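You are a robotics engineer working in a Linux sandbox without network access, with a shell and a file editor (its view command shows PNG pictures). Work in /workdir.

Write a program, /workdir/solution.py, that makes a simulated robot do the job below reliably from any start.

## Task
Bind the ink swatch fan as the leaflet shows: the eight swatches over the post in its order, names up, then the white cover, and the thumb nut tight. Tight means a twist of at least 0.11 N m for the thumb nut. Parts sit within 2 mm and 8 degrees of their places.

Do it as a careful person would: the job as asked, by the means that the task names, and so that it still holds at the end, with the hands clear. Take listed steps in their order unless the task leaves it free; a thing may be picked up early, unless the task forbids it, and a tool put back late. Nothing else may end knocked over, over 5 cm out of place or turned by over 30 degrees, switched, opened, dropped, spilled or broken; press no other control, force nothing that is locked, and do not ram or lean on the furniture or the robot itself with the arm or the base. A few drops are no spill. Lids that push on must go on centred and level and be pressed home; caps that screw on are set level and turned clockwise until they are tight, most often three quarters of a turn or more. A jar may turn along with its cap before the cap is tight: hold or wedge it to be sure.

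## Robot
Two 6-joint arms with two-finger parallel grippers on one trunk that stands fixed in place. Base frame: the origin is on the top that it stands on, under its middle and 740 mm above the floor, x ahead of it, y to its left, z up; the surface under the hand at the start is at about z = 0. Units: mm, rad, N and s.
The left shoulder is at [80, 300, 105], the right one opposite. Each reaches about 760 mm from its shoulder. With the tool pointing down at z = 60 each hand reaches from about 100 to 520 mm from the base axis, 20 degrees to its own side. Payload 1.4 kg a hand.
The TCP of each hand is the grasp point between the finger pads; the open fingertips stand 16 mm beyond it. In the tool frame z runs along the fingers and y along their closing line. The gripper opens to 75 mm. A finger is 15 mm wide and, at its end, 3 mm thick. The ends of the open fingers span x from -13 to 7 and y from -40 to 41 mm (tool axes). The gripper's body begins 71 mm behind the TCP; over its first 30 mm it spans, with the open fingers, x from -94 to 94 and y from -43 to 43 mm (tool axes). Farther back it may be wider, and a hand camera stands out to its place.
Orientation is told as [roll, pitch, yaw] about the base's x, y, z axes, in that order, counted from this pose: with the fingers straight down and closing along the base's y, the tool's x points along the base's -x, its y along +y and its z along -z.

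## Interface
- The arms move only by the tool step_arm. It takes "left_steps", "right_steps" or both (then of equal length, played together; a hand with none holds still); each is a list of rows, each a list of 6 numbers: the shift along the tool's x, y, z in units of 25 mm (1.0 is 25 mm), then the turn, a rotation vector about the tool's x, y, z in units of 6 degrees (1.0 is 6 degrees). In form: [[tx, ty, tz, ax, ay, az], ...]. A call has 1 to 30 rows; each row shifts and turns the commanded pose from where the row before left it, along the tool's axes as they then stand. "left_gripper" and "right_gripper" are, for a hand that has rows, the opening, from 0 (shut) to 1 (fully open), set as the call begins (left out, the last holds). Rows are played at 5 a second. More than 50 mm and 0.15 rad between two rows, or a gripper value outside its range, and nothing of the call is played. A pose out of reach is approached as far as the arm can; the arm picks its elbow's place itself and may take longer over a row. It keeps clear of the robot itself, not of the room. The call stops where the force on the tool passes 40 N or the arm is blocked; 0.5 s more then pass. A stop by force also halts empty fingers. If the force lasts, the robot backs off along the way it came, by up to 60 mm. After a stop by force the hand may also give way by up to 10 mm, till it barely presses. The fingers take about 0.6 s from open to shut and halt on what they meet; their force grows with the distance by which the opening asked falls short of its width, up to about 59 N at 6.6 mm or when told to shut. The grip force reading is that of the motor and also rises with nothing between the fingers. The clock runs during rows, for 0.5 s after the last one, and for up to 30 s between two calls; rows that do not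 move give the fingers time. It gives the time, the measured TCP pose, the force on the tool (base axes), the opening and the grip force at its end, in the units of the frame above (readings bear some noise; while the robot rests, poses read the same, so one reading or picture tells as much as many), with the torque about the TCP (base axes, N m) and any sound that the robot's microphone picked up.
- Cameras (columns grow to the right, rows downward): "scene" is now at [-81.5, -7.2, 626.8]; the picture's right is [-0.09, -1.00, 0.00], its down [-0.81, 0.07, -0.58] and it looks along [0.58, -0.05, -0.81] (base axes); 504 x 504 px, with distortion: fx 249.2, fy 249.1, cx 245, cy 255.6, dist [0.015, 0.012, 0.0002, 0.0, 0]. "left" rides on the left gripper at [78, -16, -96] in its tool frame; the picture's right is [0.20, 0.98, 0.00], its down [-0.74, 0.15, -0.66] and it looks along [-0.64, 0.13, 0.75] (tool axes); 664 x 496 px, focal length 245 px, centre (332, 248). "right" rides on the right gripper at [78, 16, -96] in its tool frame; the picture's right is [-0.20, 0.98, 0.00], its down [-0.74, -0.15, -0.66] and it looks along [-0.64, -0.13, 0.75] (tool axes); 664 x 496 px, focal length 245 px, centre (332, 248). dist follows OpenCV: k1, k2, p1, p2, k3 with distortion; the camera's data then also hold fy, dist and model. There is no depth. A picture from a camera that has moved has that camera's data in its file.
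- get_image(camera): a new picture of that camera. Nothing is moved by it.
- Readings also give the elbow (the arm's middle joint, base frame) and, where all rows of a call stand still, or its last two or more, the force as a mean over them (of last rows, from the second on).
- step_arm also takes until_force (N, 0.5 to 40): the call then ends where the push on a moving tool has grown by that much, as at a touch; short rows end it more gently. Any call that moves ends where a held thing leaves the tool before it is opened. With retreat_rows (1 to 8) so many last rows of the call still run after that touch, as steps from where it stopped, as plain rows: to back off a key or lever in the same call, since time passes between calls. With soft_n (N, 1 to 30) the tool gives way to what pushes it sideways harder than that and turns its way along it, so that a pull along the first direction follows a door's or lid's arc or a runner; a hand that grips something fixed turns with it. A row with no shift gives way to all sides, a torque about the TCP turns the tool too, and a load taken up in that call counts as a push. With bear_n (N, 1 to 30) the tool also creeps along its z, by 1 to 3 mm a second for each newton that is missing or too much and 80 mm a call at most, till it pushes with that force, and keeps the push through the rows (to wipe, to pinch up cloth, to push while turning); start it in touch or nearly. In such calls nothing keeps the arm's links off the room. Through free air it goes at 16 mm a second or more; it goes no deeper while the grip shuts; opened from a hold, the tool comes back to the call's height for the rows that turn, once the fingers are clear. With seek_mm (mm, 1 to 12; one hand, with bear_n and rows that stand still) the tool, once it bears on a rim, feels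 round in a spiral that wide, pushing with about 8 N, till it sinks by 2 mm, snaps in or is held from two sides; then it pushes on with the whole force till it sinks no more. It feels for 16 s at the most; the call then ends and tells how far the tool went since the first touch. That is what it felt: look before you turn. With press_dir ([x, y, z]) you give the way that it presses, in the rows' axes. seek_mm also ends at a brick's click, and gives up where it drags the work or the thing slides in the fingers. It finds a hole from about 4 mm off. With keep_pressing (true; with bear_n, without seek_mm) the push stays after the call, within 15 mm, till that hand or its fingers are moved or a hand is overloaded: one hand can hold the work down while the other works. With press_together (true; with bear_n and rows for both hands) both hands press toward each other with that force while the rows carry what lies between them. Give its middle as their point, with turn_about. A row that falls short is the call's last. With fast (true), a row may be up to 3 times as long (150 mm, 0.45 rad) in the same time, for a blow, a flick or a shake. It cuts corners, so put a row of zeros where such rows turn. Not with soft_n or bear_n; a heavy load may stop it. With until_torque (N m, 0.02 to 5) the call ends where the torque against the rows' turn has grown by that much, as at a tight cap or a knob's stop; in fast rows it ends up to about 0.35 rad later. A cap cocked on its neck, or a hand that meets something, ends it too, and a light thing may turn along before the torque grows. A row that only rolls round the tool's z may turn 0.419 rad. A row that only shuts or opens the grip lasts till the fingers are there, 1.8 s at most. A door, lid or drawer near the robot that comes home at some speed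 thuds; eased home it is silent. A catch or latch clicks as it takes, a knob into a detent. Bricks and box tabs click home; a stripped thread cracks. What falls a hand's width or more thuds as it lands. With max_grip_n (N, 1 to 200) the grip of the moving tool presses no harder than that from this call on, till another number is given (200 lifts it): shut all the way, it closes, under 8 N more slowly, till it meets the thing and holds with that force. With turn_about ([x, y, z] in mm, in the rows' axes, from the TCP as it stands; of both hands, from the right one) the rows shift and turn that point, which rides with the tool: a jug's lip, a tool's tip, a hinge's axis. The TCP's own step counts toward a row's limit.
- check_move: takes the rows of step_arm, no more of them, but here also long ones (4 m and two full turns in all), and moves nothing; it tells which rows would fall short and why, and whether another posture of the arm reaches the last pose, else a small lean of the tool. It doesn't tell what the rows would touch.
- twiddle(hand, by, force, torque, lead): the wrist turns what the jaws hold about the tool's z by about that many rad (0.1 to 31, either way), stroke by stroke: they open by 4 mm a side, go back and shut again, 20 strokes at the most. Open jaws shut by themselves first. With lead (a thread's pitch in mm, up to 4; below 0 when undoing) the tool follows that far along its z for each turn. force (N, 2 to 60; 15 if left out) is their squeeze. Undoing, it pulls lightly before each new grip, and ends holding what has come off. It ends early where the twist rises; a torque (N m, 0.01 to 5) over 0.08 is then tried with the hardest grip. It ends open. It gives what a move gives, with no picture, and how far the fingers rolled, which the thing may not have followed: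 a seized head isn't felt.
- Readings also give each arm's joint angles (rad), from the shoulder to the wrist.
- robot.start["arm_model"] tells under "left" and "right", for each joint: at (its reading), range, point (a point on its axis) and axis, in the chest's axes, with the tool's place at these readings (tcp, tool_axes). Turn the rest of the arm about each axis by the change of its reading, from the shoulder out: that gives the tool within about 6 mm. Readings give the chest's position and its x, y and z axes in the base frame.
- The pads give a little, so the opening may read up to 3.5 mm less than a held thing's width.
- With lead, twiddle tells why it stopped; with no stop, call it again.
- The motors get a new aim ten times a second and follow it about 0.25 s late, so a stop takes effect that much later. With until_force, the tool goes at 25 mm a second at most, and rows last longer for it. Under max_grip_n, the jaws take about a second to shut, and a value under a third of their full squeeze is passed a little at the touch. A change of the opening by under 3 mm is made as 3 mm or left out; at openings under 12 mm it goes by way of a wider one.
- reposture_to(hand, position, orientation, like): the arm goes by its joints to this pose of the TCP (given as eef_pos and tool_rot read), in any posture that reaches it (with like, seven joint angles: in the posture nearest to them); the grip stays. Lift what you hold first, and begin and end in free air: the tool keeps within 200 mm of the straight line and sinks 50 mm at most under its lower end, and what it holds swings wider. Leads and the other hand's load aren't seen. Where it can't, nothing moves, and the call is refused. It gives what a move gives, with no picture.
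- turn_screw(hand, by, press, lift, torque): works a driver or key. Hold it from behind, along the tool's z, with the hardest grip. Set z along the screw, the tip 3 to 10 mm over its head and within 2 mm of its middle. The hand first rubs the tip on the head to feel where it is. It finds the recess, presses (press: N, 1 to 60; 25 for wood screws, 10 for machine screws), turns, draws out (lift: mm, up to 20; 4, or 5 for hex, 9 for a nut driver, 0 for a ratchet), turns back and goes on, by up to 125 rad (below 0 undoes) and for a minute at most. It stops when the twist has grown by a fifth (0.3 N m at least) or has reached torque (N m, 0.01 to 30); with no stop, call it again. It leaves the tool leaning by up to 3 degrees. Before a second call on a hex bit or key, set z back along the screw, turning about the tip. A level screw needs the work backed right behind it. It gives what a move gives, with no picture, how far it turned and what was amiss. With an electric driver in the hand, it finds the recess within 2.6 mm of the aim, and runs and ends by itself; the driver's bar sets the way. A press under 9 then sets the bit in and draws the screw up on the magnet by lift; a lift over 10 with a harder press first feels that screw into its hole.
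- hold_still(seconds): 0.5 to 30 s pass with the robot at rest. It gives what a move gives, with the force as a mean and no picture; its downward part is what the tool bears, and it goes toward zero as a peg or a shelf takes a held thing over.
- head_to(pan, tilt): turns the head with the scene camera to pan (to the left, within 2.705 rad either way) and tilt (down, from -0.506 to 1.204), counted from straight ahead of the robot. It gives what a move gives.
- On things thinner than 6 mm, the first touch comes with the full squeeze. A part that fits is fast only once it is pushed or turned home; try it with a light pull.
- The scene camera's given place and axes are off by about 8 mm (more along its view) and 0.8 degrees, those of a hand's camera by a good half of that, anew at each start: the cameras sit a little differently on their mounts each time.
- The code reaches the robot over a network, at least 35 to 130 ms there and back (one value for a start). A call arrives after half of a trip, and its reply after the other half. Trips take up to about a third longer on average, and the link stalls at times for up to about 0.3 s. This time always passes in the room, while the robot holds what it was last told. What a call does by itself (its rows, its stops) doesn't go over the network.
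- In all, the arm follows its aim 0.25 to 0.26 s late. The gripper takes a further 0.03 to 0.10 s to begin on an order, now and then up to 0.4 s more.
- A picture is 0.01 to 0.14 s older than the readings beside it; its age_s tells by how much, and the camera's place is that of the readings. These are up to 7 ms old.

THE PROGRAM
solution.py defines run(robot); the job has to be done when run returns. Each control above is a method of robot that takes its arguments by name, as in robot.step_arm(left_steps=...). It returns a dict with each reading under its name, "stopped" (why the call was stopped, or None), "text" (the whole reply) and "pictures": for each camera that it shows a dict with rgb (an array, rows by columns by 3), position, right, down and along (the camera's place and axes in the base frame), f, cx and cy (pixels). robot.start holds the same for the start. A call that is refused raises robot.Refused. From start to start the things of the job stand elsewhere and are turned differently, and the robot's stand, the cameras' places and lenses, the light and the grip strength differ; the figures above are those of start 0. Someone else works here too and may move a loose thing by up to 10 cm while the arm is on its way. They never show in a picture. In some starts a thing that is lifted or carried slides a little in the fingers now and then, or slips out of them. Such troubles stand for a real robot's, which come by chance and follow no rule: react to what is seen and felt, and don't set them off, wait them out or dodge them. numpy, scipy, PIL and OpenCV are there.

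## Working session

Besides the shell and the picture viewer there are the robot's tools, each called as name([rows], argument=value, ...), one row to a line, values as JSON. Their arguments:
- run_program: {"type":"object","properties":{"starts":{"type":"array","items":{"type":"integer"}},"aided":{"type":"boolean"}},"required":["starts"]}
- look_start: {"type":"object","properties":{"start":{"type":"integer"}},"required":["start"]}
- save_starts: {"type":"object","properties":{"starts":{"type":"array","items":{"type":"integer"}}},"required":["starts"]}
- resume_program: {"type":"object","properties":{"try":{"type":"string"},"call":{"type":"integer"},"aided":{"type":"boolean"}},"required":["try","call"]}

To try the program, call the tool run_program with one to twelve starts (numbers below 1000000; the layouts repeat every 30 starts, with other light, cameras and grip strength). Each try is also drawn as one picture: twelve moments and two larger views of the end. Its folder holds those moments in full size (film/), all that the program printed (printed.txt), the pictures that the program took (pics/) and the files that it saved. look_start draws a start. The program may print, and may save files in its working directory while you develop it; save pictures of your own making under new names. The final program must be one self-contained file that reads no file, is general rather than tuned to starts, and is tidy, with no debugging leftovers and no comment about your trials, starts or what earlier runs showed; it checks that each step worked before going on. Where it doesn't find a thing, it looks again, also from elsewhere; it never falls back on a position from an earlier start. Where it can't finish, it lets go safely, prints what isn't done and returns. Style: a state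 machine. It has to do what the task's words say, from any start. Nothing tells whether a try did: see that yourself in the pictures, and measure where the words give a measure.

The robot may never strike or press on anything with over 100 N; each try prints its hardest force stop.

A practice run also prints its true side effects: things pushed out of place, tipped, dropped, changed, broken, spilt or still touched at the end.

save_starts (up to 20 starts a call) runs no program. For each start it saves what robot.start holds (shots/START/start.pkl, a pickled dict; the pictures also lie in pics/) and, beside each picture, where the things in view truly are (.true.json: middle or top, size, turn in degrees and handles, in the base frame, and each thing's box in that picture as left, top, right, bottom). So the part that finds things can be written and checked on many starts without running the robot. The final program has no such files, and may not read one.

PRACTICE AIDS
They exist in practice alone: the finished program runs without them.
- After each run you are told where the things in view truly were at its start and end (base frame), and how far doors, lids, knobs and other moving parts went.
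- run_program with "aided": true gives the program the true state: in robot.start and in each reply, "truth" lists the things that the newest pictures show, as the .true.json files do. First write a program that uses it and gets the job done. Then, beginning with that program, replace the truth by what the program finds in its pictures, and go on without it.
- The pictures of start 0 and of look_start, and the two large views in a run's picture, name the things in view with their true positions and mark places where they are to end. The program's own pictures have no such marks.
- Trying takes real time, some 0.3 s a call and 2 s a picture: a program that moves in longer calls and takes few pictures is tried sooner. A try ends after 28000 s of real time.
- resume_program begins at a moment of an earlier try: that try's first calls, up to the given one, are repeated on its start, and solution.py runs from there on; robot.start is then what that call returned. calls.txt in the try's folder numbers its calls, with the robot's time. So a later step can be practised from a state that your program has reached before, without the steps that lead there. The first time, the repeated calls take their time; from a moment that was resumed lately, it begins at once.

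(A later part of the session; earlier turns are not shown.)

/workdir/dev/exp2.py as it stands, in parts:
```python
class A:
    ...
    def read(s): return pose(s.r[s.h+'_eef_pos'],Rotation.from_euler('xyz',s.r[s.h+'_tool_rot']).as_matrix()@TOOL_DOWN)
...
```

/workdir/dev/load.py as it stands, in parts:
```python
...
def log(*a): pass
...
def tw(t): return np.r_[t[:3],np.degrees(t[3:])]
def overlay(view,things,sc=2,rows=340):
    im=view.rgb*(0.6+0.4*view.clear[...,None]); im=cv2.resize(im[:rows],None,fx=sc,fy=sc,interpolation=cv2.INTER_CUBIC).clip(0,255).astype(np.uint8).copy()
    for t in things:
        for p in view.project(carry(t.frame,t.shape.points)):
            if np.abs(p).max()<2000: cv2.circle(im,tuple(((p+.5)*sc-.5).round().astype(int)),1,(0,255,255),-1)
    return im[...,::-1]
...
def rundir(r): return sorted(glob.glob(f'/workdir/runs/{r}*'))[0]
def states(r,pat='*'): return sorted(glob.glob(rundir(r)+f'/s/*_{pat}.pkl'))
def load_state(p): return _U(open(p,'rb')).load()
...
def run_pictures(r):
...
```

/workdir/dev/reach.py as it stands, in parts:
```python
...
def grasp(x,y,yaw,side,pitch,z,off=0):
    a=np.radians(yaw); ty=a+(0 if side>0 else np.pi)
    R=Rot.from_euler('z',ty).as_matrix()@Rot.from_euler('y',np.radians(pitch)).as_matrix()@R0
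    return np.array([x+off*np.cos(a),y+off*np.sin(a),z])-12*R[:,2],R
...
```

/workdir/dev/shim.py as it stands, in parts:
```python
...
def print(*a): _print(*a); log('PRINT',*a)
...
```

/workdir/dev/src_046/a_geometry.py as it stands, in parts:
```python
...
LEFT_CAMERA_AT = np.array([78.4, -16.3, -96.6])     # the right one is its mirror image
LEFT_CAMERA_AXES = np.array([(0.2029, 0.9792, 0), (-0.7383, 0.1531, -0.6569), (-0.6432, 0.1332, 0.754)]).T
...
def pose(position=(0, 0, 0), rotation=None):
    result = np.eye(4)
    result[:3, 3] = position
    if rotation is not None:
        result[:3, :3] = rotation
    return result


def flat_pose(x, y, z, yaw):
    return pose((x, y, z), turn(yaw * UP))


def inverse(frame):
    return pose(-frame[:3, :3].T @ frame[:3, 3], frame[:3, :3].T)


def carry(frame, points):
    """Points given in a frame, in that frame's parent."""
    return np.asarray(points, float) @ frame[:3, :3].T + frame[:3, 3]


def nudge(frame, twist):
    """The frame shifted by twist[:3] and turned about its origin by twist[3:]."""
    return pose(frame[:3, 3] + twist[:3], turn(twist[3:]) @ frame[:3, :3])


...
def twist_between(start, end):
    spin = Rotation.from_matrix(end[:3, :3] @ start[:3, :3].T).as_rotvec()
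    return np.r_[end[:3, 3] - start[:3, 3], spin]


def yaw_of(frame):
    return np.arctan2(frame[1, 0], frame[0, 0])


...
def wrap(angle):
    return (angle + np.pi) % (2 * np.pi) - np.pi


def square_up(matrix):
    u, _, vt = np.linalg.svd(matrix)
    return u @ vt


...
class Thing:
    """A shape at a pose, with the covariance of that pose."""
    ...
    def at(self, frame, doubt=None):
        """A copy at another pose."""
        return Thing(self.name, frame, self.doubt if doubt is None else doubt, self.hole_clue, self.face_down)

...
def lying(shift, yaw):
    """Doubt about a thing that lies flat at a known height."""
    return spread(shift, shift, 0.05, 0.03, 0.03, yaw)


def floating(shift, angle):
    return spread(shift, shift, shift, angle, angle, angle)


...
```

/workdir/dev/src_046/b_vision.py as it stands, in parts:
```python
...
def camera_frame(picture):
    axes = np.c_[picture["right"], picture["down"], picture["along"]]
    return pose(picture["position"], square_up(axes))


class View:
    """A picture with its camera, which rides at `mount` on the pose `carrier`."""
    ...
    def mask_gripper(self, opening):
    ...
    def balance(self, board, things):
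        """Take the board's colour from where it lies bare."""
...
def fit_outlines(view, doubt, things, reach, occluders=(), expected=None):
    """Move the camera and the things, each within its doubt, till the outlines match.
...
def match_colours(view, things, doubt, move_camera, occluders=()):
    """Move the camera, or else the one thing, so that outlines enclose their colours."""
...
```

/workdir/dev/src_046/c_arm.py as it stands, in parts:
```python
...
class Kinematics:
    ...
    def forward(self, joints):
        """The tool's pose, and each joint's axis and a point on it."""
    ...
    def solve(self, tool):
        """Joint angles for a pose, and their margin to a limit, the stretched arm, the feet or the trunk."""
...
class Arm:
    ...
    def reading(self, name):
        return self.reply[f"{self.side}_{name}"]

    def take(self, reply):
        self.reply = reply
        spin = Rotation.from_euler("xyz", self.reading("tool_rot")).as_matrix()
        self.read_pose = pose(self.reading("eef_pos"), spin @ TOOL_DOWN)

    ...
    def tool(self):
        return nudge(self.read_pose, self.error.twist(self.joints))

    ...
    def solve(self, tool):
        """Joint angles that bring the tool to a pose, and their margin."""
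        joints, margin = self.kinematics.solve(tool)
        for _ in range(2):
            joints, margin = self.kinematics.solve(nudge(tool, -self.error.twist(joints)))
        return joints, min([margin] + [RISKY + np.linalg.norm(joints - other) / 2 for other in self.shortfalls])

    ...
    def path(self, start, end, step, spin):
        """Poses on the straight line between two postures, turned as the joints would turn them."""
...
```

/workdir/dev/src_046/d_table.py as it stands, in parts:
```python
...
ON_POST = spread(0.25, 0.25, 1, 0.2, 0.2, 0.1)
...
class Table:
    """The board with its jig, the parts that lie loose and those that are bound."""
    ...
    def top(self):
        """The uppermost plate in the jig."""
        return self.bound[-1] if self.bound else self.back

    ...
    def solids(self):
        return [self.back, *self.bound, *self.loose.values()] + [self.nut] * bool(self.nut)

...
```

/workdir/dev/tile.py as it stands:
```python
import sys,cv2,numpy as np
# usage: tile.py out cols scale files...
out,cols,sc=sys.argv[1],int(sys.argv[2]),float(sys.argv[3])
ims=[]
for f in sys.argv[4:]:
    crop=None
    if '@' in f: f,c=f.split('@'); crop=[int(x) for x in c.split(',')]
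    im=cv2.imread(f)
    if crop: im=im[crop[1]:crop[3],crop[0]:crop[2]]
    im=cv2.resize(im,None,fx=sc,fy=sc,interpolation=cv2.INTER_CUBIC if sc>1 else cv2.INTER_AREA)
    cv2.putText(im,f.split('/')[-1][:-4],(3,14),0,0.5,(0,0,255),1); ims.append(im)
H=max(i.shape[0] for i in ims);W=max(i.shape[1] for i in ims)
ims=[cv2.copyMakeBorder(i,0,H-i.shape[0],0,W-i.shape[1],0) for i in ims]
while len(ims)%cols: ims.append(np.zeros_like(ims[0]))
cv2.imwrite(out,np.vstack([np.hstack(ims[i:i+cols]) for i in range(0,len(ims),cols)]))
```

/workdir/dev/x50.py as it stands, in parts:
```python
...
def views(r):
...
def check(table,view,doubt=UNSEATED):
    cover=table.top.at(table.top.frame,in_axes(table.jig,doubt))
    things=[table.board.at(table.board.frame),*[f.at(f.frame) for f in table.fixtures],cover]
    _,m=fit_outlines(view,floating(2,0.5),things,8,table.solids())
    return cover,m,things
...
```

```bash
cd /workdir && cat > dev/x51.py <<'EOF'
exec(open('dev/x50.py').read().split("if __name__")[0])
for r in sys.argv[1:]:
    rows=[]
    for n,job,arm,v in views(r):
        t=job.table; cover,m,things=check(t,v)
        loc=lambda x: carry(inverse(t.top.frame),carry(cover.frame,(x,0,0)))-(x,0,0)
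        rows.append((n,*loc(45),*loc(-45)[1:]))
    rows=np.array(rows); print(r,'first',rows[0,1:].round(1))
    for k,name in ((2,'post y'),(3,'post z'),(5,'far z')):
        print('   ',name,' '.join(f'{x:4.1f}' for x in rows[1:18,k]-np.median(rows[1:6,k])))
EOF
time python3 dev/x51.py 030_start105 030_start108 030_start119 030_start91 030_start92 030_start93 030_start95 038_start123 038_start124 038_start126 038_start127 038_start130 038_start133 038_start138 038_start140 038_start144 038_start145 038_start149 2>&1 | tail -80
```

```text
real	0m17.948s
user	0m13.598s
sys	0m4.139s
```

```bash
cd /workdir && python3 dev/x51.py 038_start123; echo rc $?; free -m; ls -la runs/030_start105/log.pkl
```

```text
038_start123 first [0.4 0.3 0.7 0.9 0.7]
    post y -0.2 -0.4  0.5  0.0  0.1  0.3  0.3  0.2 -0.1  0.5 -0.4 -0.3
    post z  0.0  0.1 -0.1  0.0 -0.1 -0.1  0.2  0.4  0.4  0.2  0.3  0.1
    far z  0.0 -0.0  0.0 -0.0  0.0 -0.0  0.4  0.5  0.3  0.3  0.0 -0.0
rc 0
               total        used        free      shared  buff/cache   available
Mem:            3984         413        3495          13         302        3570
Swap:              0           0           0
-rw-r--r-- 1 agent agent 3929331 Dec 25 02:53 runs/030_start105/log.pkl
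```

```bash
cd /workdir && for r in 030_start105 030_start108 030_start119 030_start91 030_start92 030_start93 030_start95 038_start124 038_start126 038_start127 038_start130 038_start133 038_start138 038_start140 038_start144 038_start145 038_start149; do timeout 100 python3 -u dev/x51.py $r 2>&1 | tail -4; done
```

```text
030_start105 first [0.1 0.8 0.5 0.5 0.9]
    post y -0.5 -0.7  0.3  0.2  0.0  0.2 -0.0  0.1 -0.0  0.2  0.3  0.3  0.5
    post z -0.2 -0.1  0.1  0.0  0.0 -0.0  0.4  0.4  0.2  0.3  0.5  0.2  0.3
    far z  0.0  0.1 -0.0 -0.0  0.0  0.0  0.5  0.5  0.5  0.5  0.3  0.3  0.2
030_start108 first [1.3 0.6 0.6 0.9 1.2]
    post y  0.2  0.0 -0.1 -0.0  0.0 -0.2  0.5  0.2 -0.3  0.2  0.1  0.2
    post z  0.1 -0.0  0.0 -0.0  0.0 -0.1  0.4  0.4  0.3  0.4  0.3 -0.0
    far z  0.0  0.0  0.0 -0.1 -0.2 -0.1  0.3  0.3  0.2  0.2  0.2  0.0
030_start119 first [0.6 0.5 0.4 0.6 0.9]
    post y  0.5  0.0 -0.1  0.1 -0.5 -0.2  0.5  1.1 -0.4  0.6  0.7  0.6
    post z -0.3  0.0  0.0  0.0 -0.1 -0.1 -0.0  0.0  0.5  0.1 -0.1 -0.2
    far z  0.0 -0.0  0.1 -0.0  0.0  0.2  0.5  0.5  0.3  0.4  0.3  0.3
030_start92 first [1.2 0.5 0.7 0.9 1.2]
    post y -0.3 -0.6  0.3  0.0  0.1  0.1  0.1 -0.3 -0.2 -0.7 -0.0  0.0
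    post z  0.1  0.0 -0.1 -0.0  0.0 -0.2  0.3  0.2  0.4  0.4 -0.0  0.1
    far z  0.0  0.1  0.0 -0.0 -0.0 -0.1  0.3  0.4  0.2  0.3  0.3  0.3
030_start93 first [0.8 0.6 0.7 1.4 0.9]
    post y -0.0  0.0  0.0  0.0 -0.0  0.0 -0.0 -0.3 -0.1 -0.1 -0.1  0.1
    post z  0.0  0.1  0.1 -0.0 -0.0 -0.1  0.4  0.3  0.4  0.3  0.0  0.0
    far z  0.1  0.1 -0.1 -0.0  0.0 -0.0  0.4  0.4  0.5  0.5  0.3  0.3
030_start95 first [0.4 1.5 0.6 0.6 2.6]
    post y -0.2 -0.6  0.1  0.1  0.0  0.3  0.1 -0.0  0.6  0.2  0.5  0.6
    post z  0.0  0.0 -0.0  0.0 -0.1 -0.1  0.2  0.3  0.3  0.3  0.3  0.0
    far z -0.1 -0.1  0.2  0.0  0.0  0.2  0.5  0.4  0.5  0.5  0.3  0.3
038_start124 first [ 1.1  0.8 -0.3  0.4  0.9]
    post y  0.0  0.4 -0.0 -0.0  0.1  0.8  0.5  0.6  0.4  0.3  0.6  0.7  0.6
    post z -0.3 -0.2  0.1  0.1  0.0 -0.3 -0.0 -0.1  0.1 -0.0 -0.1 -0.4 -0.5
    far z -0.0  0.0  0.1  0.1 -0.0  0.0  0.4  0.3  0.4  0.3  0.3  0.2  0.2
038_start127 first [-0.6  0.5  1.2  0.9  2.1]
    post y -0.5  0.0  0.4 -0.0  0.1  0.0  0.2  0.3  0.3  0.2 -0.1 -0.2
    post z  0.0  0.0 -0.0 -0.0  0.0 -0.0  0.4  0.4  0.4  0.4  0.2  0.2
    far z  0.0 -0.1  0.0 -0.1  0.0 -0.0  0.4  0.4  0.4  0.4  0.2  0.2
038_start130 first [-0.3  1.3  1.7  0.1  0.4]
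    post y -0.4 -0.1  0.1  0.0  0.2 -0.0  0.2 -0.1  0.3 -0.1  0.2  0.2
    post z  0.1 -0.2  0.0  0.0 -0.1  0.1  0.3  0.4 -0.0  0.2  0.0  0.3
    far z  0.1 -0.4  0.2 -0.0  0.0  0.3  0.5  0.6  0.1  0.5  0.1  0.7
038_start133 first [ 1.   1.5  0.6 -0.3  2.4]
    post y  0.2  0.0  0.0 -0.3 -0.1 -0.2  0.2  0.3  0.2  0.2  0.4  0.5  0.3
    post z -0.0  0.0 -0.1  0.1  0.1  0.2  0.2  0.4  0.3  0.4  0.2 -0.0  0.0
    far z  0.0  0.0  0.1 -0.0 -0.1 -0.1  0.5  0.4  0.4  0.5  0.2  0.3  0.2
038_start138 first [0.6 1.3 0.8 0.4 3.3]
    post y  0.3  0.1  0.0 -0.3 -0.2  0.1  0.1  0.1  0.6  0.3  0.0  0.7
    post z -0.1  0.1  0.1  0.0 -0.2 -0.1  0.2  0.3  0.3  0.3  0.1  0.1
    far z -0.3  0.0 -0.1  0.2  0.1  0.0 -0.0  0.0  0.1  0.1 -0.0 -0.2
038_start140 first [0.4 0.8 0.7 0.8 0.7]
    post y  0.4  0.4 -0.0 -0.1  0.0 -0.3 -0.2 -0.4 -0.4 -0.3 -0.7 -0.5 -0.7
    post z  0.0  0.0 -0.0  0.0 -0.0  0.1  0.5  0.3  0.4  0.5  0.3  0.2  0.2
    far z  0.1  0.0 -0.0 -0.0  0.0 -0.0  0.4  0.5  0.5  0.4  0.3  0.3  0.2
038_start144 first [0.7 0.8 0.5 0.8 1.3]
    post y -0.2  0.6  0.0  0.1 -0.4 -0.5 -0.3  0.6 -0.1 -0.3  0.3  0.2
    post z  0.1  0.0  0.0 -0.0 -0.0  0.1  0.5  0.4  0.4  0.5  0.2  0.1
    far z -0.1 -0.1  0.0  0.1  0.1  0.1  0.3  0.4  0.3  0.3  0.2  0.1
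038_start145 first [1.4 1.1 0.6 1.1 2.5]
    post y -0.1  0.0  0.0 -0.1  0.1  0.1 -0.1 -0.4 -0.3 -0.6  0.2  0.2
    post z  0.0 -0.1  0.1 -0.0  0.0  0.0  0.4  0.4  0.3  0.5  0.2  0.1
    far z -0.0  0.0 -0.0  0.0  0.0 -0.1  0.4  0.5  0.6  0.5  0.4  0.3
```

```bash
cd /workdir && head -30 runs/045_start159/log.txt | cut -c1-200; grep -n "stroke\|STATE turn_nut" runs/045_start159/log.txt | head -12 | cut -c1-200; cat dev/x46.py
```

```text
[414 0s] STATE turn_nut nut
[419 845s] stroke 3.61 [0.08, 0.19, 0.22, 0.29, 0.25] 22.6 [ 5.87 -1.47 15.37] idle 0.06
[420 846s] STATE inspect nut
[423 851s]    see l [-0.1  0.   0.1 -0.   0.   0. ] n2 [204 323] boa71/71 blo13/16 bar101/109 cov7/65 nut12/62  
[426 858s]    see l [-0.3  0.4 -1.3  0.1 -0.1 -0. ] n2 [268 389] boa80/80 blo56/67 bar105/131 cov10/49 nut17/62  
[429 864s]    see l [ 1.2 -0.1  0.5  0.1 -0.1  0.1] n2 [319 455] boa89/89 blo44/64 bar150/180 cov17/60 nut19/62  
[429 864s] inspect [ 5.39 -0.05] 2.78
[429 864s] STATE reseat nut
[432 870s]    see l [ 0.2  0.6  0.4 -0.  -0.  -0. ] n2 [187 310] boa68/68 blo48/55 bar39/63 cov21/62 nut11/62  
[438 890s] STATE inspect nut
[441 896s]    see l [-1.7 -0.   1.9 -0.1 -0.7 -0.1] n2 [190 335] boa73/73 blo3/17 bar83/114 cov17/69 nut14/62  
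[444 903s]    see l [-0.2  0.1 -1.2  0.1 -0.   0.1] n2 [273 393] boa81/81 blo56/67 bar110/135 cov13/48 nut13/62  
[447 909s]    see l [ 0.8 -0.5  0.3 -0.  -0.1 -0. ] n2 [333 472] boa101/101 blo43/67 bar148/180 cov34/62 nut7/62  
[450 916s]    see l [-0.7 -0.1 -0.3  0.1 -0.1  0.1] n2 [278 397] boa70/70 blo42/67 bar116/140 cov31/58 nut19/62  
[450 916s] inspect [ 5.29 -0.92] 1.11
[450 916s] STATE reseat nut
[453 920s]    see l [ 0.3  0.7  0.4  0.  -0.2 -0.1] n2 [176 309] boa68/68 blo42/55 bar33/62 cov23/62 nut10/62  
[459 940s] STATE inspect nut
[462 947s]    see l [-2.7 -0.   1.5  0.1 -0.9 -0.2] n2 [180 328] boa67/71 blo2/17 bar68/111 cov20/67 nut23/62  
[465 954s]    see l [ 0.4 -0.1 -0.9  0.   0.1  0. ] n2 [272 392] boa81/81 blo60/67 bar104/136 cov13/46 nut14/62  
[468 960s]    see l [ 0.9  0.1  0.2  0.  -0.1  0.1] n2 [328 464] boa96/96 blo47/64 bar140/180 cov36/62 nut9/62  
[468 960s] inspect [ 4.35 -0.08] 2.91
[468 960s] STATE reseat nut
[471 965s]    see l [-0.3  0.4  0.4  0.  -0.2 -0. ] n2 [185 310] boa70/70 blo39/55 bar38/61 cov22/62 nut16/62  
[477 985s] STATE inspect nut
[480 992s]    see l [-2.6  0.6  1.2  0.1 -1.  -0.2] n2 [186 333] boa72/72 blo0/17 bar63/115 cov19/67 nut32/62  
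[483 999s]    see l [ 0.2 -0.3 -0.9  0.1  0.1  0. ] n2 [270 389] boa80/80 blo55/67 bar104/133 cov16/47 nut15/62  
[486 1005s]    see l [ 0.7  0.3  0.3 -0.1  0.1  0. ] n2 [323 459] boa91/91 blo45/64 bar144/180 cov34/62 nut9/62  
[489 1011s]    see l [-0.5 -0.3 -0.3  0.1 -0.1  0. ] n2 [307 405] boa76/76 blo57/67 bar117/141 cov36/59 nut21/62  
[489 1011s] inspect [ 4.03 -0.16] 3.38
1:[414 0s] STATE turn_nut nut
2:[419 845s] stroke 3.61 [0.08, 0.19, 0.22, 0.29, 0.25] 22.6 [ 5.87 -1.47 15.37] idle 0.06
79:[613 1316s] STATE turn_nut nut
80:[614 1317s] stroke 3.6 [0.26] 22.9 [ 3.59  0.58 13.39] idle 0.06
97:[652 1402s] STATE turn_nut nut
98:[653 1404s] stroke 3.6 [0.25] 22.9 [-0.07  0.45 15.76] idle 0.06
114:[685 1479s] STATE turn_nut nut
115:[686 1481s] stroke 3.6 [0.33] 22.9 [ 3.08 -0.06 16.08] idle 0.06
131:[718 1556s] STATE turn_nut nut
132:[719 1558s] stroke 3.6 [0.32] 22.9 [ 0.57 -1.   13.57] idle 0.06
149:[754 1637s] STATE turn_nut nut
150:[755 1640s] stroke 3.6 [0.16] 22.6 [ 7.64  1.49 16.56] idle 0.06
exec(open('dev/load.py').read())
# per stroke: read z relative to the z at the grip, and vertical force
for r in sys.argv[1:]:
    calls,_=run_pictures(r); log_=open(rundir(r)+'/log.txt').read().split('\n')
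    starts=[int(l[1:].split()[0]) for l in log_ if 'STATE turn_nut' in l]; ends=[int(l[1:].split()[0]) for l in log_ if '] stroke' in l]
    print(r)
    for a in starts[-int(os.environ.get('N',5)):]:
        b=min(e for e in ends if e>a)
        s='left' if 'left_steps' in calls[a-1][1] else 'right'
        z0=calls[a-1][2][s+'_eef_pos'][2]; zpre=calls[a-3][2].get(s+'_eef_pos',[0,0,z0])[2]
        print(' ',a,'pre',round(zpre-z0,1),'dz',[round(calls[n-1][2][s+'_eef_pos'][2]-z0,1) for n in range(a+1,b+2)],'fz',[calls[n-1][2][s+'_ft_force'][2] for n in range(a,b+2)],'tz',[calls[n-1][2][s+'_torque'][2] for n in range(a+1,b+1)])
```

```bash
cd /workdir && cat > dev/x52.py <<'EOF'
exec(open('dev/load.py').read())
# per call in strokes: motion of the read pose relative to the pose at the grip, as a rigid motion of the fan (far end lift)
r=sys.argv[1]
calls,_=run_pictures(r); log_=open(rundir(r)+'/log.txt').read().split('\n')
starts=[int(l[1:].split()[0]) for l in log_ if 'STATE turn_nut' in l]; ends=[int(l[1:].split()[0]) for l in log_ if '] stroke' in l]
job=load_state(states(r)[-1]); t=job.table
for a in starts[int(sys.argv[2]):int(sys.argv[3])]:
    b=min(e for e in ends if e>a)
    if 'left_steps' not in calls[a-1][1] and 'right_steps' not in calls[a-1][1]: continue
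    arm=job.arms['right_steps' in calls[a-1][1]]
    arm.take(calls[a-1][2]); T0=arm.tool; nut=inverse(T0)@flat_pose(*t.post[:2],42,0)
    print(a)
    for n in range(a+1,b+2):
        arm.take(calls[n-1][2]); N=arm.tool@nut; ax=t.jig[:3,:3].T@N[:3,2]; d=t.jig[:3,:3].T@(N[:3,3]-(*t.post[:2],42))
        print('   ',n,'turn %5.2f'%wrap(-yaw_of(N)),'shift',d.round(1),'far lift %4.1f roll %4.1f'%(105*ax[0],np.degrees(ax[1])),arm.reading('ft_force'),arm.reading('torque')[2])
EOF
python3 dev/x52.py 045_start159 1 6; python3 dev/x52.py 042_start159 8 13;  python3 dev/x52.py 038_start122 9 13
```

```text
613
    614 turn  0.59 shift [ 1.1 -3.5 -0.9] far lift  1.9 roll  0.6 [-3.0, 3.1, 1.5] 0.26
    615 turn  0.62 shift [ 1.  -1.5  1.7] far lift  1.6 roll  0.4 [1.6, -0.6, 1.5] 0.05
652
    653 turn  0.60 shift [-0.5  0.3 -1.1] far lift  2.1 roll -0.3 [-3.8, 3.4, 1.8] 0.25
    654 turn  0.63 shift [ 1.5 -1.3  0.5] far lift  1.1 roll  0.1 [-2.4, 3.8, 0.7] 0.04
685
    686 turn  0.59 shift [ 0.6 -2.5 -0.5] far lift  1.1 roll  0.0 [-2.7, 3.1, 1.6] 0.33
    687 turn  0.63 shift [-0.7 -1.9  1. ] far lift  0.9 roll  0.2 [-3.3, 3.5, -0.1] 0.06
718
    719 turn  0.60 shift [-0.6  0.6 -0.9] far lift  1.0 roll -0.1 [-1.2, 0.2, 2.5] 0.32
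    720 turn  0.62 shift [-0.7 -0.1  1.8] far lift  1.4 roll  0.0 [-1.6, 1.9, 0.4] 0.03
754
    755 turn  0.60 shift [ 1.3 -5.7 -0.6] far lift  0.8 roll  0.7 [-0.4, 2.5, 2.7] 0.16
    756 turn  0.62 shift [-0.2 -1.2  0.8] far lift -0.2 roll  0.2 [-3.1, 3.1, -1.7] 0.03
384
    385 turn  0.63 shift [ 0.6 -0.2 -0.3] far lift -0.2 roll -0.3 [-5.7, 4.5, -2.3] 0.07
    386 turn  1.37 shift [ 0.3 -0.1  0.1] far lift -0.1 roll -0.0 [-2.6, 2.8, -2.3] 0.08
    387 turn  2.11 shift [-0.2 -0.5  0.4] far lift  0.6 roll -0.1 [1.2, -2.3, 1.6] 0.06
    388 turn  2.86 shift [-0.4 -0.   0.4] far lift  0.2 roll -0.3 [3.9, -4.4, 1.0] 0.07
    389 turn -2.68 shift [ 0.8 -0.6 -0.2] far lift  0.0 roll -0.2 [2.8, -4.3, 2.1] 0.05
    390 turn -2.68 shift [ 0.2 -0.7 -0.3] far lift  0.3 roll -0.3 [1.7, -2.3, 1.4] 0.02
394
    395 turn  0.62 shift [ 0.4 -0.5  0.7] far lift  0.9 roll -0.2 [-2.4, 1.3, 0.6] 0.08
    396 turn  1.37 shift [ 0.  -0.3  2. ] far lift  0.6 roll  0.0 [-4.3, 5.4, -2.2] 0.06
    397 turn  2.11 shift [-0.  -0.9  0.1] far lift  1.1 roll -0.3 [4.1, -4.3, 1.5] 0.08
    398 turn  2.86 shift [-0.2 -0.2 -0.2] far lift  0.8 roll -0.2 [0.3, -0.3, 0.4] 0.1
    399 turn -2.68 shift [ 0.9 -1.3 -0.5] far lift  0.5 roll -0.3 [3.7, -6.0, 1.3] 0.06
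    400 turn -2.68 shift [ 1.  -0.8 -1.1] far lift  0.7 roll -0.3 [2.0, -1.5, 0.3] 0.03
404
    405 turn  0.62 shift [ 0.1 -1.  -0.2] far lift  0.7 roll -0.1 [-5.8, 3.4, -2.4] 0.07
    406 turn  1.37 shift [-0.5  0.2  0.1] far lift  0.9 roll  0.2 [-1.7, 1.8, 0.3] 0.1
    407 turn  2.11 shift [-0.6 -0.1  0.7] far lift  0.5 roll -0.3 [2.1, -3.0, 1.4] 0.03
    408 turn  2.86 shift [-0.1  0.7  0.4] far lift  0.7 roll -0.1 [4.1, -4.9, 2.5] 0.04
    409 turn -2.69 shift [ 1.3  0.6 -0.2] far lift  0.2 roll -0.3 [2.7, -4.0, 0.4] 0.15
    410 turn -2.68 shift [ 1.1 -0.5 -0.2] far lift  0.1 roll -0.2 [1.8, -1.8, 0.7] 0.06
414
    415 turn  0.60 shift [-0.7 -0.6  0.1] far lift  0.1 roll -0.1 [-6.5, 6.8, -1.9] 0.35
    416 turn  1.33 shift [-2.4 -4.1  0.2] far lift  1.3 roll  0.5 [-6.4, 5.4, -2.7] 0.46
    417 turn  1.32 shift [-2.9 -4.8 -0.1] far lift  1.4 roll  0.7 [2.0, -1.8, 0.8] 0.08
395
    396 turn  0.62 shift [-0.  -0.1 -0.2] far lift  0.8 roll -0.2 [-4.4, 3.5, -1.8] 0.09
    397 turn  1.37 shift [-0.2 -0.5 -0.1] far lift  0.6 roll -0.5 [-3.2, 3.1, -1.5] 0.06
    398 turn  2.11 shift [-0.1 -1.1  0. ] far lift  0.7 roll -0.3 [4.6, -5.8, 1.8] 0.07
    399 turn  2.86 shift [-0.5 -0.3 -0.6] far lift  0.8 roll -0.4 [2.8, -3.0, 0.8] 0.1
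    400 turn -2.69 shift [ 0.7 -0.5 -1.1] far lift  0.3 roll -0.4 [1.1, -2.8, 0.0] 0.06
    401 turn -2.69 shift [ 0.4 -1.  -1.4] far lift  0.4 roll -0.4 [2.6, -3.7, 0.5] 0.04
405
    406 turn  0.62 shift [ 0.2  0.1 -0. ] far lift  0.5 roll -0.3 [-4.3, 2.4, -1.8] 0.08
    407 turn  1.37 shift [ 0.1 -0.2 -0.3] far lift -0.0 roll -0.3 [-5.4, 4.6, -1.9] 0.11
    408 turn  2.12 shift [-0.4 -0.6 -0. ] far lift  0.2 roll -0.3 [0.1, -0.5, -0.8] 0.07
    409 turn  2.86 shift [-0.8 -0.3 -0.6] far lift -0.1 roll -0.4 [3.3, -3.5, 1.1] 0.03
    410 turn -2.69 shift [ 0.3 -0.7 -0.9] far lift  0.3 roll -0.3 [2.4, -3.4, 0.9] 0.15
    411 turn -2.68 shift [ 0.8 -0.5 -1.1] far lift  0.5 roll -0.1 [1.0, -3.5, 1.6] 0.05
415
    416 turn  0.60 shift [ 0.7 -1.3  0.4] far lift  0.1 roll -0.3 [-3.9, 3.5, -1.5] 0.2
    417 turn  1.33 shift [-0.5 -2.5  0.4] far lift  0.1 roll  0.1 [-3.4, 4.1, -1.5] 0.29
    418 turn  1.36 shift [-1.5 -2.6  0.1] far lift  0.3 roll  0.3 [1.7, -0.4, 0.0] 0.04
422
    423 turn  0.59 shift [ 1.2 -4.2  0.1] far lift -0.6 roll  0.5 [-3.0, 2.9, 0.6] 0.3
    424 turn  0.62 shift [ 0.3 -3.   0.2] far lift  0.3 roll  0.1 [-2.8, 2.5, -1.3] 0.06
```

```bash
cd /workdir && cat > dev/x53.py <<'EOF'
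exec(open('dev/load.py').read())
X=[];Y=[]
for r in sys.argv[1:]:
    for p in states(r):
        job=load_state(p); arm=job.arm
        if arm.side!='left' or not job.table or not job.table.nut: continue
        q=arm.joints; dq=arm.kinematics.solve(arm.command)[0]-q
        T,pts,ax=arm.kinematics.forward(q)
        F=np.array(arm.reading('ft_force'));M=np.array(arm.reading('torque'))
        tau=-(np.cross(ax,(T[:3,3]-pts)/1000)@F+ax@M)
        X.append(dq);Y.append(tau)
X=np.array(X);Y=np.array(Y);print(len(X))
for j in range(6):
    A=np.c_[Y[:,j],np.ones(len(X))]; c=np.linalg.lstsq(A,X[:,j],rcond=None)[0]
    print(j,'k',round(1/c[0],1),'corr',round(np.corrcoef(X[:,j],Y[:,j])[0,1],2),'std dq',X[:,j].std().round(4),'tau',Y[:,j].std().round(2))
print('levers',np.cross(ax,T[:3,3]-pts)[:,2], 'pitch',job.grasp.pitch); print(pts-T[:3,3])
EOF
python3 dev/x53.py 045_start159; python3 dev/x53.py 038_start126;python3 dev/x53.py 038_start122; grep -n "NUT_PITCHES\|^PITCHES\|^PRESS_DEPTH" src/*.py
```

```text
76
0 k -299.1 corr -0.09 std dq 0.0085 tau 0.22
1 k -205.4 corr -0.24 std dq 0.0126 tau 0.63
2 k 171.3 corr 0.43 std dq 0.0148 tau 1.09
3 k -226.6 corr -0.26 std dq 0.0134 tau 0.78
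4 k -124.6 corr -0.12 std dq 0.0062 tau 0.09
5 k 80.2 corr 0.13 std dq 0.0093 tau 0.1
levers [  -0.   -383.23 -228.41   23.52  -17.94    1.31] pitch 0.0
[[-263.1   306.09    1.31]
 [-249.43  291.49   42.21]
 [-143.38  178.71  256.08]
 [  29.21   -4.82  242.46]
 [  59.68  -37.22  171.36]
 [  34.32  -10.4   133.41]]
65
0 k 293.0 corr 0.13 std dq 0.0061 tau 0.24
1 k 182.3 corr 0.24 std dq 0.009 tau 0.39
2 k -407.1 corr -0.24 std dq 0.0072 tau 0.72
3 k 139.0 corr 0.41 std dq 0.0086 tau 0.49
4 k -99.8 corr -0.13 std dq 0.0069 tau 0.09
5 k 21.9 corr 0.3 std dq 0.0107 tau 0.07
levers [   0.   -230.45 -264.65  -25.24    5.47   -1.39] pitch 0.0
[[-210.   -136.6  -139.19]
 [-192.97 -126.11  -98.29]
 [-222.04 -144.13  163.48]
 [ -18.45  -18.15  242.87]
 [  31.44   12.74  182.89]
 [   6.76   -0.6   137.99]]
29
0 k 434.2 corr 0.15 std dq 0.0039 tau 0.25
1 k 1304.5 corr 0.03 std dq 0.009 tau 0.4
2 k -406.6 corr -0.28 std dq 0.0065 tau 0.75
3 k -2095.4 corr -0.04 std dq 0.0056 tau 0.51
4 k -225.7 corr -0.19 std dq 0.0026 tau 0.11
5 k 46.3 corr 0.23 std dq 0.0064 tau 0.07
levers [   0.   -248.16 -260.78  -20.84    0.64   -0.2 ] pitch 0.0
[[-226.6  -143.4  -138.69]
 [-209.65 -132.78  -97.79]
 [-220.32 -139.52  165.92]
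 [ -17.27  -11.68  243.47]
 [  31.5    19.04  182.38]
 [   7.34    3.14  137.99]]
src/e_plan.py:6:PRESS_DEPTH = 3.0           # how far a command goes into a surface to keep a light push on it
src/e_plan.py:16:PITCHES = np.radians([0, -8, -15, -22, -29])
src/e_plan.py:17:NUT_PITCHES = np.radians([0, -4, -8, -12])
src/e_plan.py:179:            for pitch in NUT_PITCHES:
```

```bash
cd /workdir && cat > dev/x54.py <<'EOF'
exec(open('dev/x50.py').read().split("if __name__")[0])
r,bx,by,n0=sys.argv[1],float(sys.argv[2]),float(sys.argv[3]),int(sys.argv[4])
t=Table(flat_pose(bx,by,0,np.pi/2)); t.bound=[Thing('cover',flat_pose(bx,by,38.5,np.pi/2),lying(.6,.6),1.0)]
t.nut=Thing('nut',flat_pose(*t.post[:2],55,0),ON_POST)
fs=[f for f in sorted(glob.glob(rundir(r)+'/pics/*_left.png')) if int(os.path.basename(f)[:3])>=n0]
corr=None; rows=[]
for f in fs:
    p=json.load(open(f[:-3]+'json')); p['rgb']=cv2.imread(f)[...,::-1].copy()
    cam=camera_frame(p); mount=pose(LEFT_CAMERA_AT,square_up(LEFT_CAMERA_AXES)); tool=cam@inverse(mount)
    v=View(p,tool,mount); v.mask_gripper(47); 
    if corr is None:
        best=None
        for seed in range(6):
            v.carrier=nudge(tool,np.random.default_rng(seed).standard_normal(6)*[5,5,5,.04,.04,.04]*(seed>0)); v.balance(t.board,t.solids())
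            match_colours(v,[t.board.at(t.board.frame),t.top.at(t.top.frame),t.nut.at(t.nut.frame)],floating(9,3),True,t.solids())
            th=[t.board.at(t.board.frame),*[x.at(x.frame) for x in t.fixtures],t.top.at(t.top.frame)]
            _,m=fit_outlines(v,floating(8,3),th,12,t.solids()); h=sum(x.hits for x in m.values())
            if best is None or h>best[0]: best=h,v.carrier
        corr=twist_between(tool,best[1]); print(best[0],tw(corr))
    v.carrier=nudge(tool,corr); v.balance(t.board,t.solids())
    cover,m,things=check(t,v)
    e=carry(inverse(t.top.frame)@cover.frame,[(45,0,0),(-45,0,0)])-[(45,0,0),(-45,0,0)]; rows.append(e)
    d=e-np.median(rows[:4],0)
    print(os.path.basename(f),d[0].round(1),d[1].round(1),' '.join(f'{k[:3]}{x.hits}/{x.count}' for k,x in m.items()))
    cv2.imwrite(f'view/c/{r[:3]}_{os.path.basename(f)}',overlay(v,things))
EOF
python3 dev/x54.py 046_start198 370 -40 403; ls runs/041_start159/pics | grep png | tail -34 | tr '\n' ' '
```

```text
201 [-2.8  -0.18 -2.61  0.33  0.57 -0.86]
403_left.png [0. 0. 0.] [0. 0. 0.] boa66/66 blo9/17 bar89/100 cov65/65
414_left.png [-0.  -0.5  0.1] [-0.  -0.2 -0. ] boa65/65 blo13/17 bar83/98 cov62/63
424_left.png [0.  0.  0.1] [0.  0.  0.3] boa65/65 blo10/17 bar79/92 cov60/62
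435_left.png [-0.4  0.6 -0.1] [-0.4  0.1  0.2] boa64/64 blo12/15 bar78/89 cov62/63
445_left.png [ 0.  -0.4 -0. ] [ 0.  -0.5  0.3] boa64/64 blo7/15 bar80/90 cov62/64
456_left.png [ 0.  -0.4  0.2] [ 0.  -1.   0.2] boa65/65 blo8/16 bar87/96 cov61/65
467_left.png [ 0.  -0.2  0.3] [ 0.  -0.7  0.5] boa63/63 blo10/15 bar69/81 cov59/61
477_left.png [ 0.  -0.   0.4] [ 0.  -0.7  0.5] boa62/62 blo13/15 bar69/82 cov59/62
488_left.png [ 0.  -0.2  0.4] [0.1 0.2 0.7] boa63/63 blo10/13 bar73/77 cov62/63
498_left.png [ 0.  -0.6  0.4] [ 0.  -0.4  0.6] boa63/63 blo10/11 bar64/72 cov59/62
519_left.png [ 0.  -0.  -0.2] [0.1 0.5 0.4] boa62/62 blo10/12 bar66/72 cov61/62
527_left.png [0.  0.6 0.1] [0.  0.8 0.3] boa62/62 blo7/12 bar69/77 cov58/58
361_left.png 365_left.png 367_left.png 370_left.png 379_left.png 389_left.png 400_left.png 410_left.png 421_left.png 432_left.png 442_left.png 453_left.png 463_left.png 474_left.png 484_left.png 493_left.png 502_left.png 508_left.png 514_left.png 520_left.png 526_left.png 532_left.png 539_left.png 545_left.png 552_left.png 559_left.png 565_left.png 572_left.png 578_left.png 584_left.png 590_left.png 596_left.png 602_left.png 608_left.png 
```

```bash
cd /workdir && python3 dev/tile.py view/t.png 2 0.9 view/c/046_498_left.png@300,0,1050,560 view/c/046_527_left.png@300,0,1050,560; python3 dev/x54.py 041_start159 320 -40 379 | head -24
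```

```text
221 [ 1.61  4.21  1.39  2.72  0.92 -1.43]
379_left.png [0. 0. 0.] [0. 0. 0.] boa65/65 blo13/19 bar80/90 cov66/68
389_left.png [-0.  0.  0.] [-0.   0.1 -0.1] boa65/65 blo12/18 bar77/86 cov64/65
400_left.png [-0.   0.1  0. ] [-0.  -0.5  0. ] boa64/64 blo14/18 bar69/83 cov62/64
410_left.png [ 0.1 -0.2  0.1] [ 0.1 -0.3  0.1] boa65/65 blo14/19 bar73/87 cov67/68
421_left.png [ 0.2 -0.6  0. ] [ 0.2 -0.3  0.1] boa65/65 blo18/18 bar75/86 cov68/68
432_left.png [-0.  -0.5  0.1] [-0.  -0.4  0.1] boa65/65 blo16/17 bar71/85 cov65/65
442_left.png [-0.  -0.7  0.4] [-0.  -0.7  0.2] boa65/65 blo18/18 bar72/84 cov65/65
453_left.png [0.3 0.6 0.4] [ 0.3 -0.1  0.3] boa65/65 blo13/18 bar72/77 cov60/60
463_left.png [ 0.  -0.9  0.3] [ 0.  -1.4  0.6] boa65/65 blo16/18 bar69/83 cov65/66
474_left.png [-0.1 -2.9  2.9] [0.  0.8 3.1] boa63/63 blo13/17 bar73/78 cov63/64
484_left.png [-0.  -1.5 -2.3] [-0.  -1.9 -1.9] boa65/65 blo12/17 bar75/88 cov22/68
493_left.png [ 0.  -0.7 -0.6] [ 0.  -0.4 -0.2] boa65/65 blo14/18 bar68/83 cov29/68
502_left.png [ 0.  -0.2 -1.2] [-0.  -1.3 -1.1] boa64/64 blo11/17 bar74/82 cov22/67
508_left.png [-0.   0.1  0.3] [-0.  -0.7  0.2] boa65/65 blo15/18 bar76/87 cov23/68
514_left.png [-0.  -2.5  2.9] [0.  0.7 3.6] boa64/64 blo14/18 bar74/79 cov62/63
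520_left.png [-0.1 -2.1  2.9] [0.  0.5 3.1] boa65/65 blo12/17 bar81/89 cov64/64
526_left.png [-0.1 -2.6  2.7] [-0.  -0.3  2.9] boa64/64 blo17/17 bar72/84 cov64/64
532_left.png [-0.1 -1.5  2.6] [-0.   0.8  2.4] boa64/64 blo10/17 bar75/81 cov65/65
539_left.png [-0.1 -1.9  2.6] [-0.   0.4  2.6] boa65/65 blo11/18 bar77/88 cov65/65
545_left.png [-0.1 -1.5  2.7] [-0.  1.  2.] boa65/65 blo15/18 bar78/87 cov66/66
552_left.png [-0.1 -2.1  2.7] [-0.   0.8  2.4] boa66/66 blo13/17 bar80/90 cov65/65
559_left.png [-0.1 -2.6  2.5] [-0.   0.2  2.3] boa65/65 blo13/17 bar78/89 cov64/64
565_left.png [-0.1 -1.9  2.7] [-0.   0.7  2.5] boa65/65 blo12/17 bar72/85 cov64/64
```

View /workdir/view/t.png

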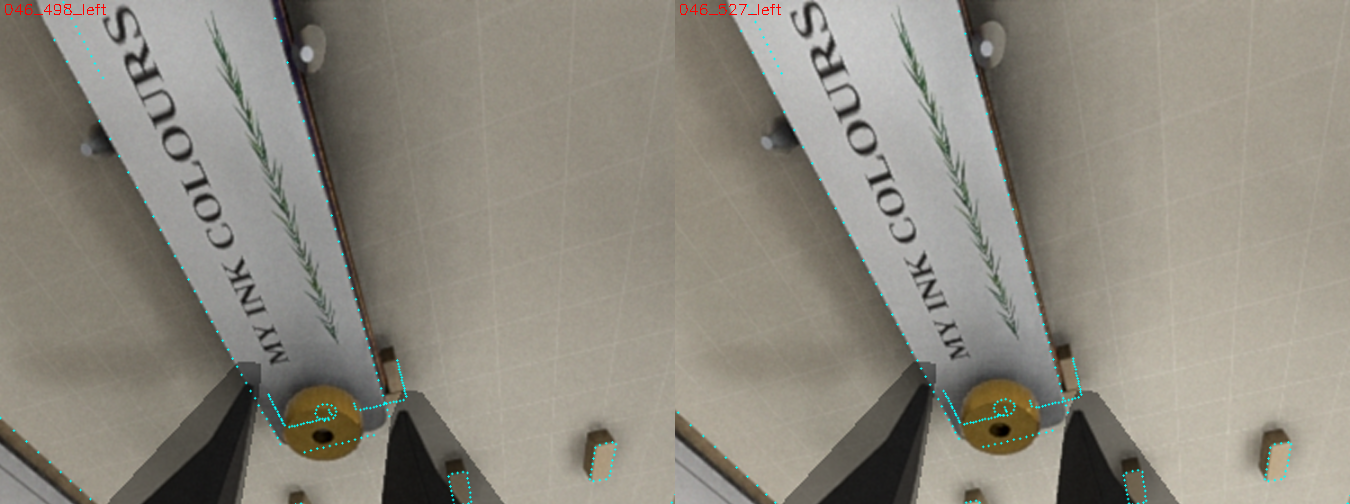

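```bash
cd /workdir && sed -i 's/print(os.path.basename(f),d\[0\].round(1),d\[1\].round(1)/print(os.path.basename(f),e[0].round(1),e[1].round(1),round(np.degrees(roll_of(inverse(t.top.frame)@cover.frame)),1)/' dev/x54.py && python3 dev/x54.py 046_start198 370 -40 403 | sed -n '2,3p;12,13p'; python3 dev/x54.py 041_start159 320 -40 379 | sed -n '2,3p'; P=runs/046_start198/pics; ls $P | grep png | tr '\n' ' ' | sed 's/_left.png/l/g;s/_right.png/r/g'; grep -n "get_image" runs/046_start198/calls.txt | wc -l
```

```text
403_left.png [0.1 0.1 1.5] [0.1 0.2 3.1] -1.8 boa66/66 blo9/17 bar89/100 cov65/65
414_left.png [ 0.1 -0.9  1.8] [ 0.1 -0.3  3.1] -1.9 boa65/65 blo13/17 bar83/98 cov62/63
519_left.png [ 0.1 -0.3  1.5] [0.1 0.5 3.6] -1.9 boa62/62 blo10/12 bar66/72 cov61/62
527_left.png [0.1 0.3 1.8] [0.1 0.8 3.5] -2.0 boa62/62 blo7/12 bar69/77 cov58/58
379_left.png [-0.  -0.3  1.2] [0.  0.8 1.1] -1.0 boa65/65 blo13/19 bar80/90 cov66/68
389_left.png [-0.  -0.2  1.2] [0.  1.  0.9] -1.0 boa65/65 blo12/18 bar77/86 cov64/65
000l 000r 000_scene.png 004_scene.png 007r 009r 012l 016l 018l 021l 026l 029l 035l 039l 042l 045l 048l 050l 052l 057l 061l 066l 070l 072l 077l 080l 084l 086l 089l 093r 095r 100r 103r 107r 111l 113l 118l 120l 125l 127l 131l 133l 135l 140l 142l 146l 148l 151l 155r 157r 161r 164r 168r 172l 174l 178l 180l 185l 187l 190l 193l 195l 199l 203l 207l 210l 212l 215l 219l 228r 232l 234l 238l 241l 247l 249l 252l 255r 258r 262r 264r 268r 272l 274l 278l 280l 284l 286l 290l 294r 296r 300r 304r 308r 311l 313l 315l 320l 322l 325l 327l 330l 332l 334l 339l 341l 344l 346l 349l 353r 355r 357r 361r 363r 367r 371l 374l 376l 380l 382l 386l 390l 395l 403l 414l 424l 435l 445l 456l 467l 477l 488l 498l 519l 527l 132
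```

```bash
cd /workdir && P=runs/046_start198/pics; python3 dev/tile.py view/t.png 4 0.85 $(for n in 029 039 042 066 072 086 089 148 151 212 215 252 290 325 349 390; do echo $P/${n}_left.png@120,20,520,320; done)
```

```text
(no output)
```

View /workdir/view/t.png

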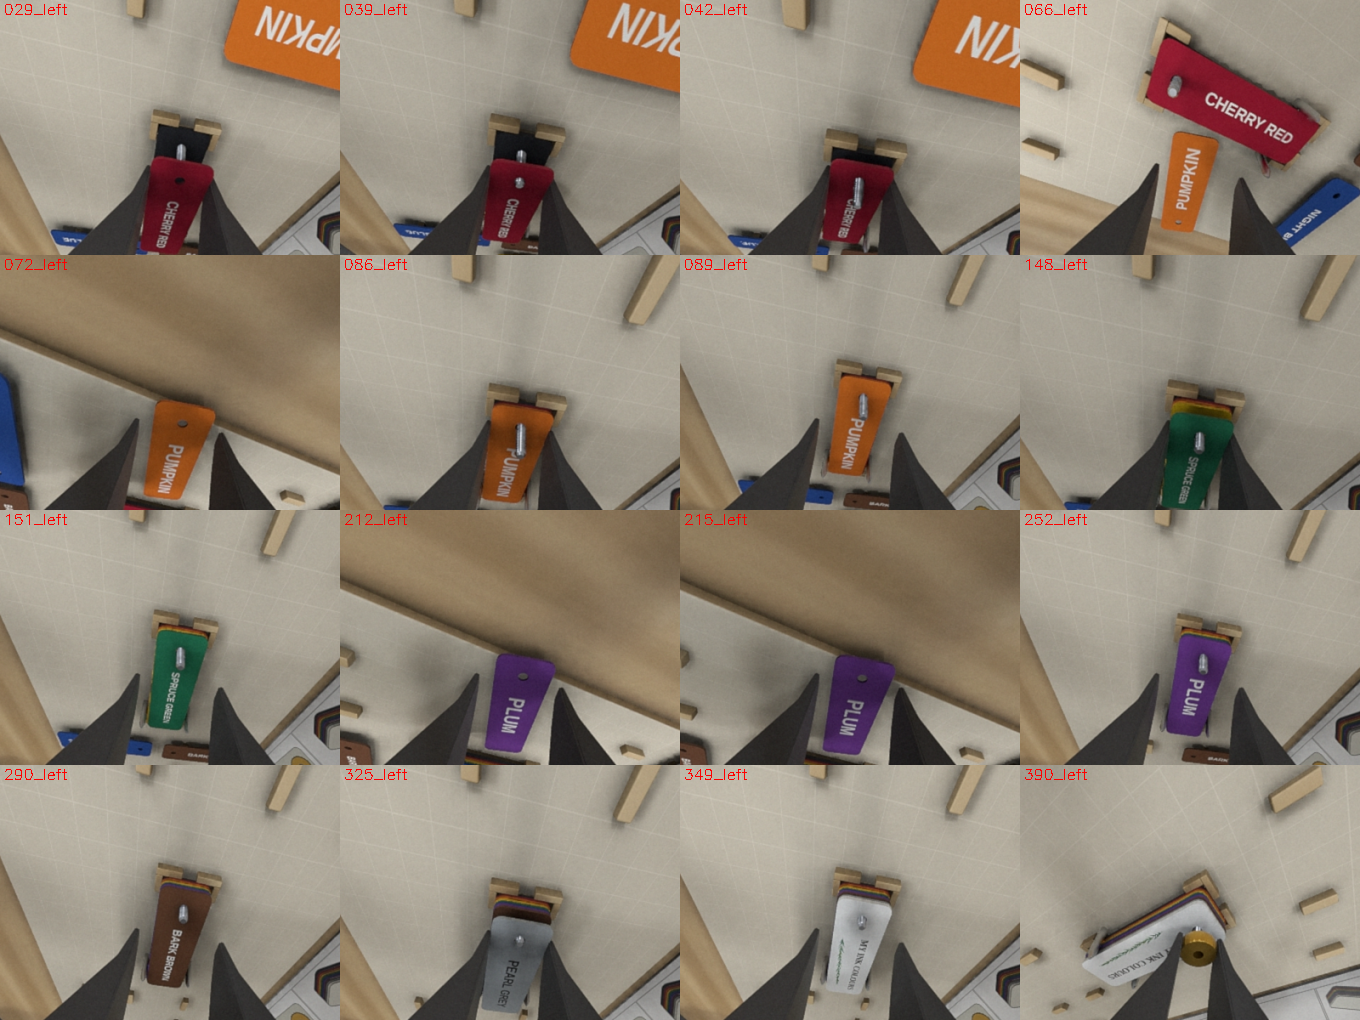

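```bash
cd /workdir && P=runs/046_start198/pics; python3 dev/tile.py view/t.png 4 2.6 $(for n in 026 029 035 039 042 045 086 089; do echo $P/${n}_left.png@270,110,400,300; done); sed -n 18,45p runs/046_start198/calls.txt | tr '\n' ';'; for n in 029 035 039 042; do cat $P/${n}_left.json; echo; done
```

```text
18 34.5 s step_arm;19 36.9 s step_arm;20 38.1 s step_arm;21 38.2 s get_image;22 43.8 s step_arm;23 43.9 s get_image;24 46.0 s step_arm;25 48.3 s step_arm;26 50.5 s step_arm;27 53.5 s step_arm;28 53.6 s get_image;29 56.0 s step_arm;30 59.1 s step_arm;31 59.2 s get_image;32 61.4 s step_arm;33 61.5 s get_image;34 63.0 s step_arm;35 64.2 s step_arm;36 64.4 s get_image;37 72.3 s step_arm;38 72.4 s get_image;39 74.7 s step_arm;40 74.8 s get_image;41 77.2 s step_arm;42 77.3 s get_image;43 78.7 s step_arm;44 81.1 s step_arm;45 82.5 s step_arm;{"position": [349.9, 91.5, 152.3], "right": [0.9738, 0.2262, -0.0212], "down": [0.164, -0.6357, 0.7544], "along": [0.1571, -0.7382, -0.6561], "f": 244.6, "cx": 332.0, "cy": 248.0, "age_s": 0.037}
{"position": [349.6, 90.4, 140.3], "right": [0.9746, 0.2235, -0.0145], "down": [0.1565, -0.633, 0.7582], "along": [0.1602, -0.7411, -0.652], "f": 244.6, "cx": 332.0, "cy": 248.0, "age_s": 0.043}
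{"position": [351.1, 101.4, 127.9], "right": [0.9756, 0.2141, -0.0494], "down": [0.1603, -0.54, 0.8263], "along": [0.1502, -0.8139, -0.5611], "f": 244.6, "cx": 332.0, "cy": 248.0, "age_s": 0.035}
{"position": [350.8, 100.6, 112.5], "right": [0.9757, 0.2136, -0.0488], "down": [0.1596, -0.5394, 0.8268], "along": [0.1503, -0.8145, -0.5604], "f": 244.6, "cx": 332.0, "cy": 248.0, "age_s": 0.029}
```

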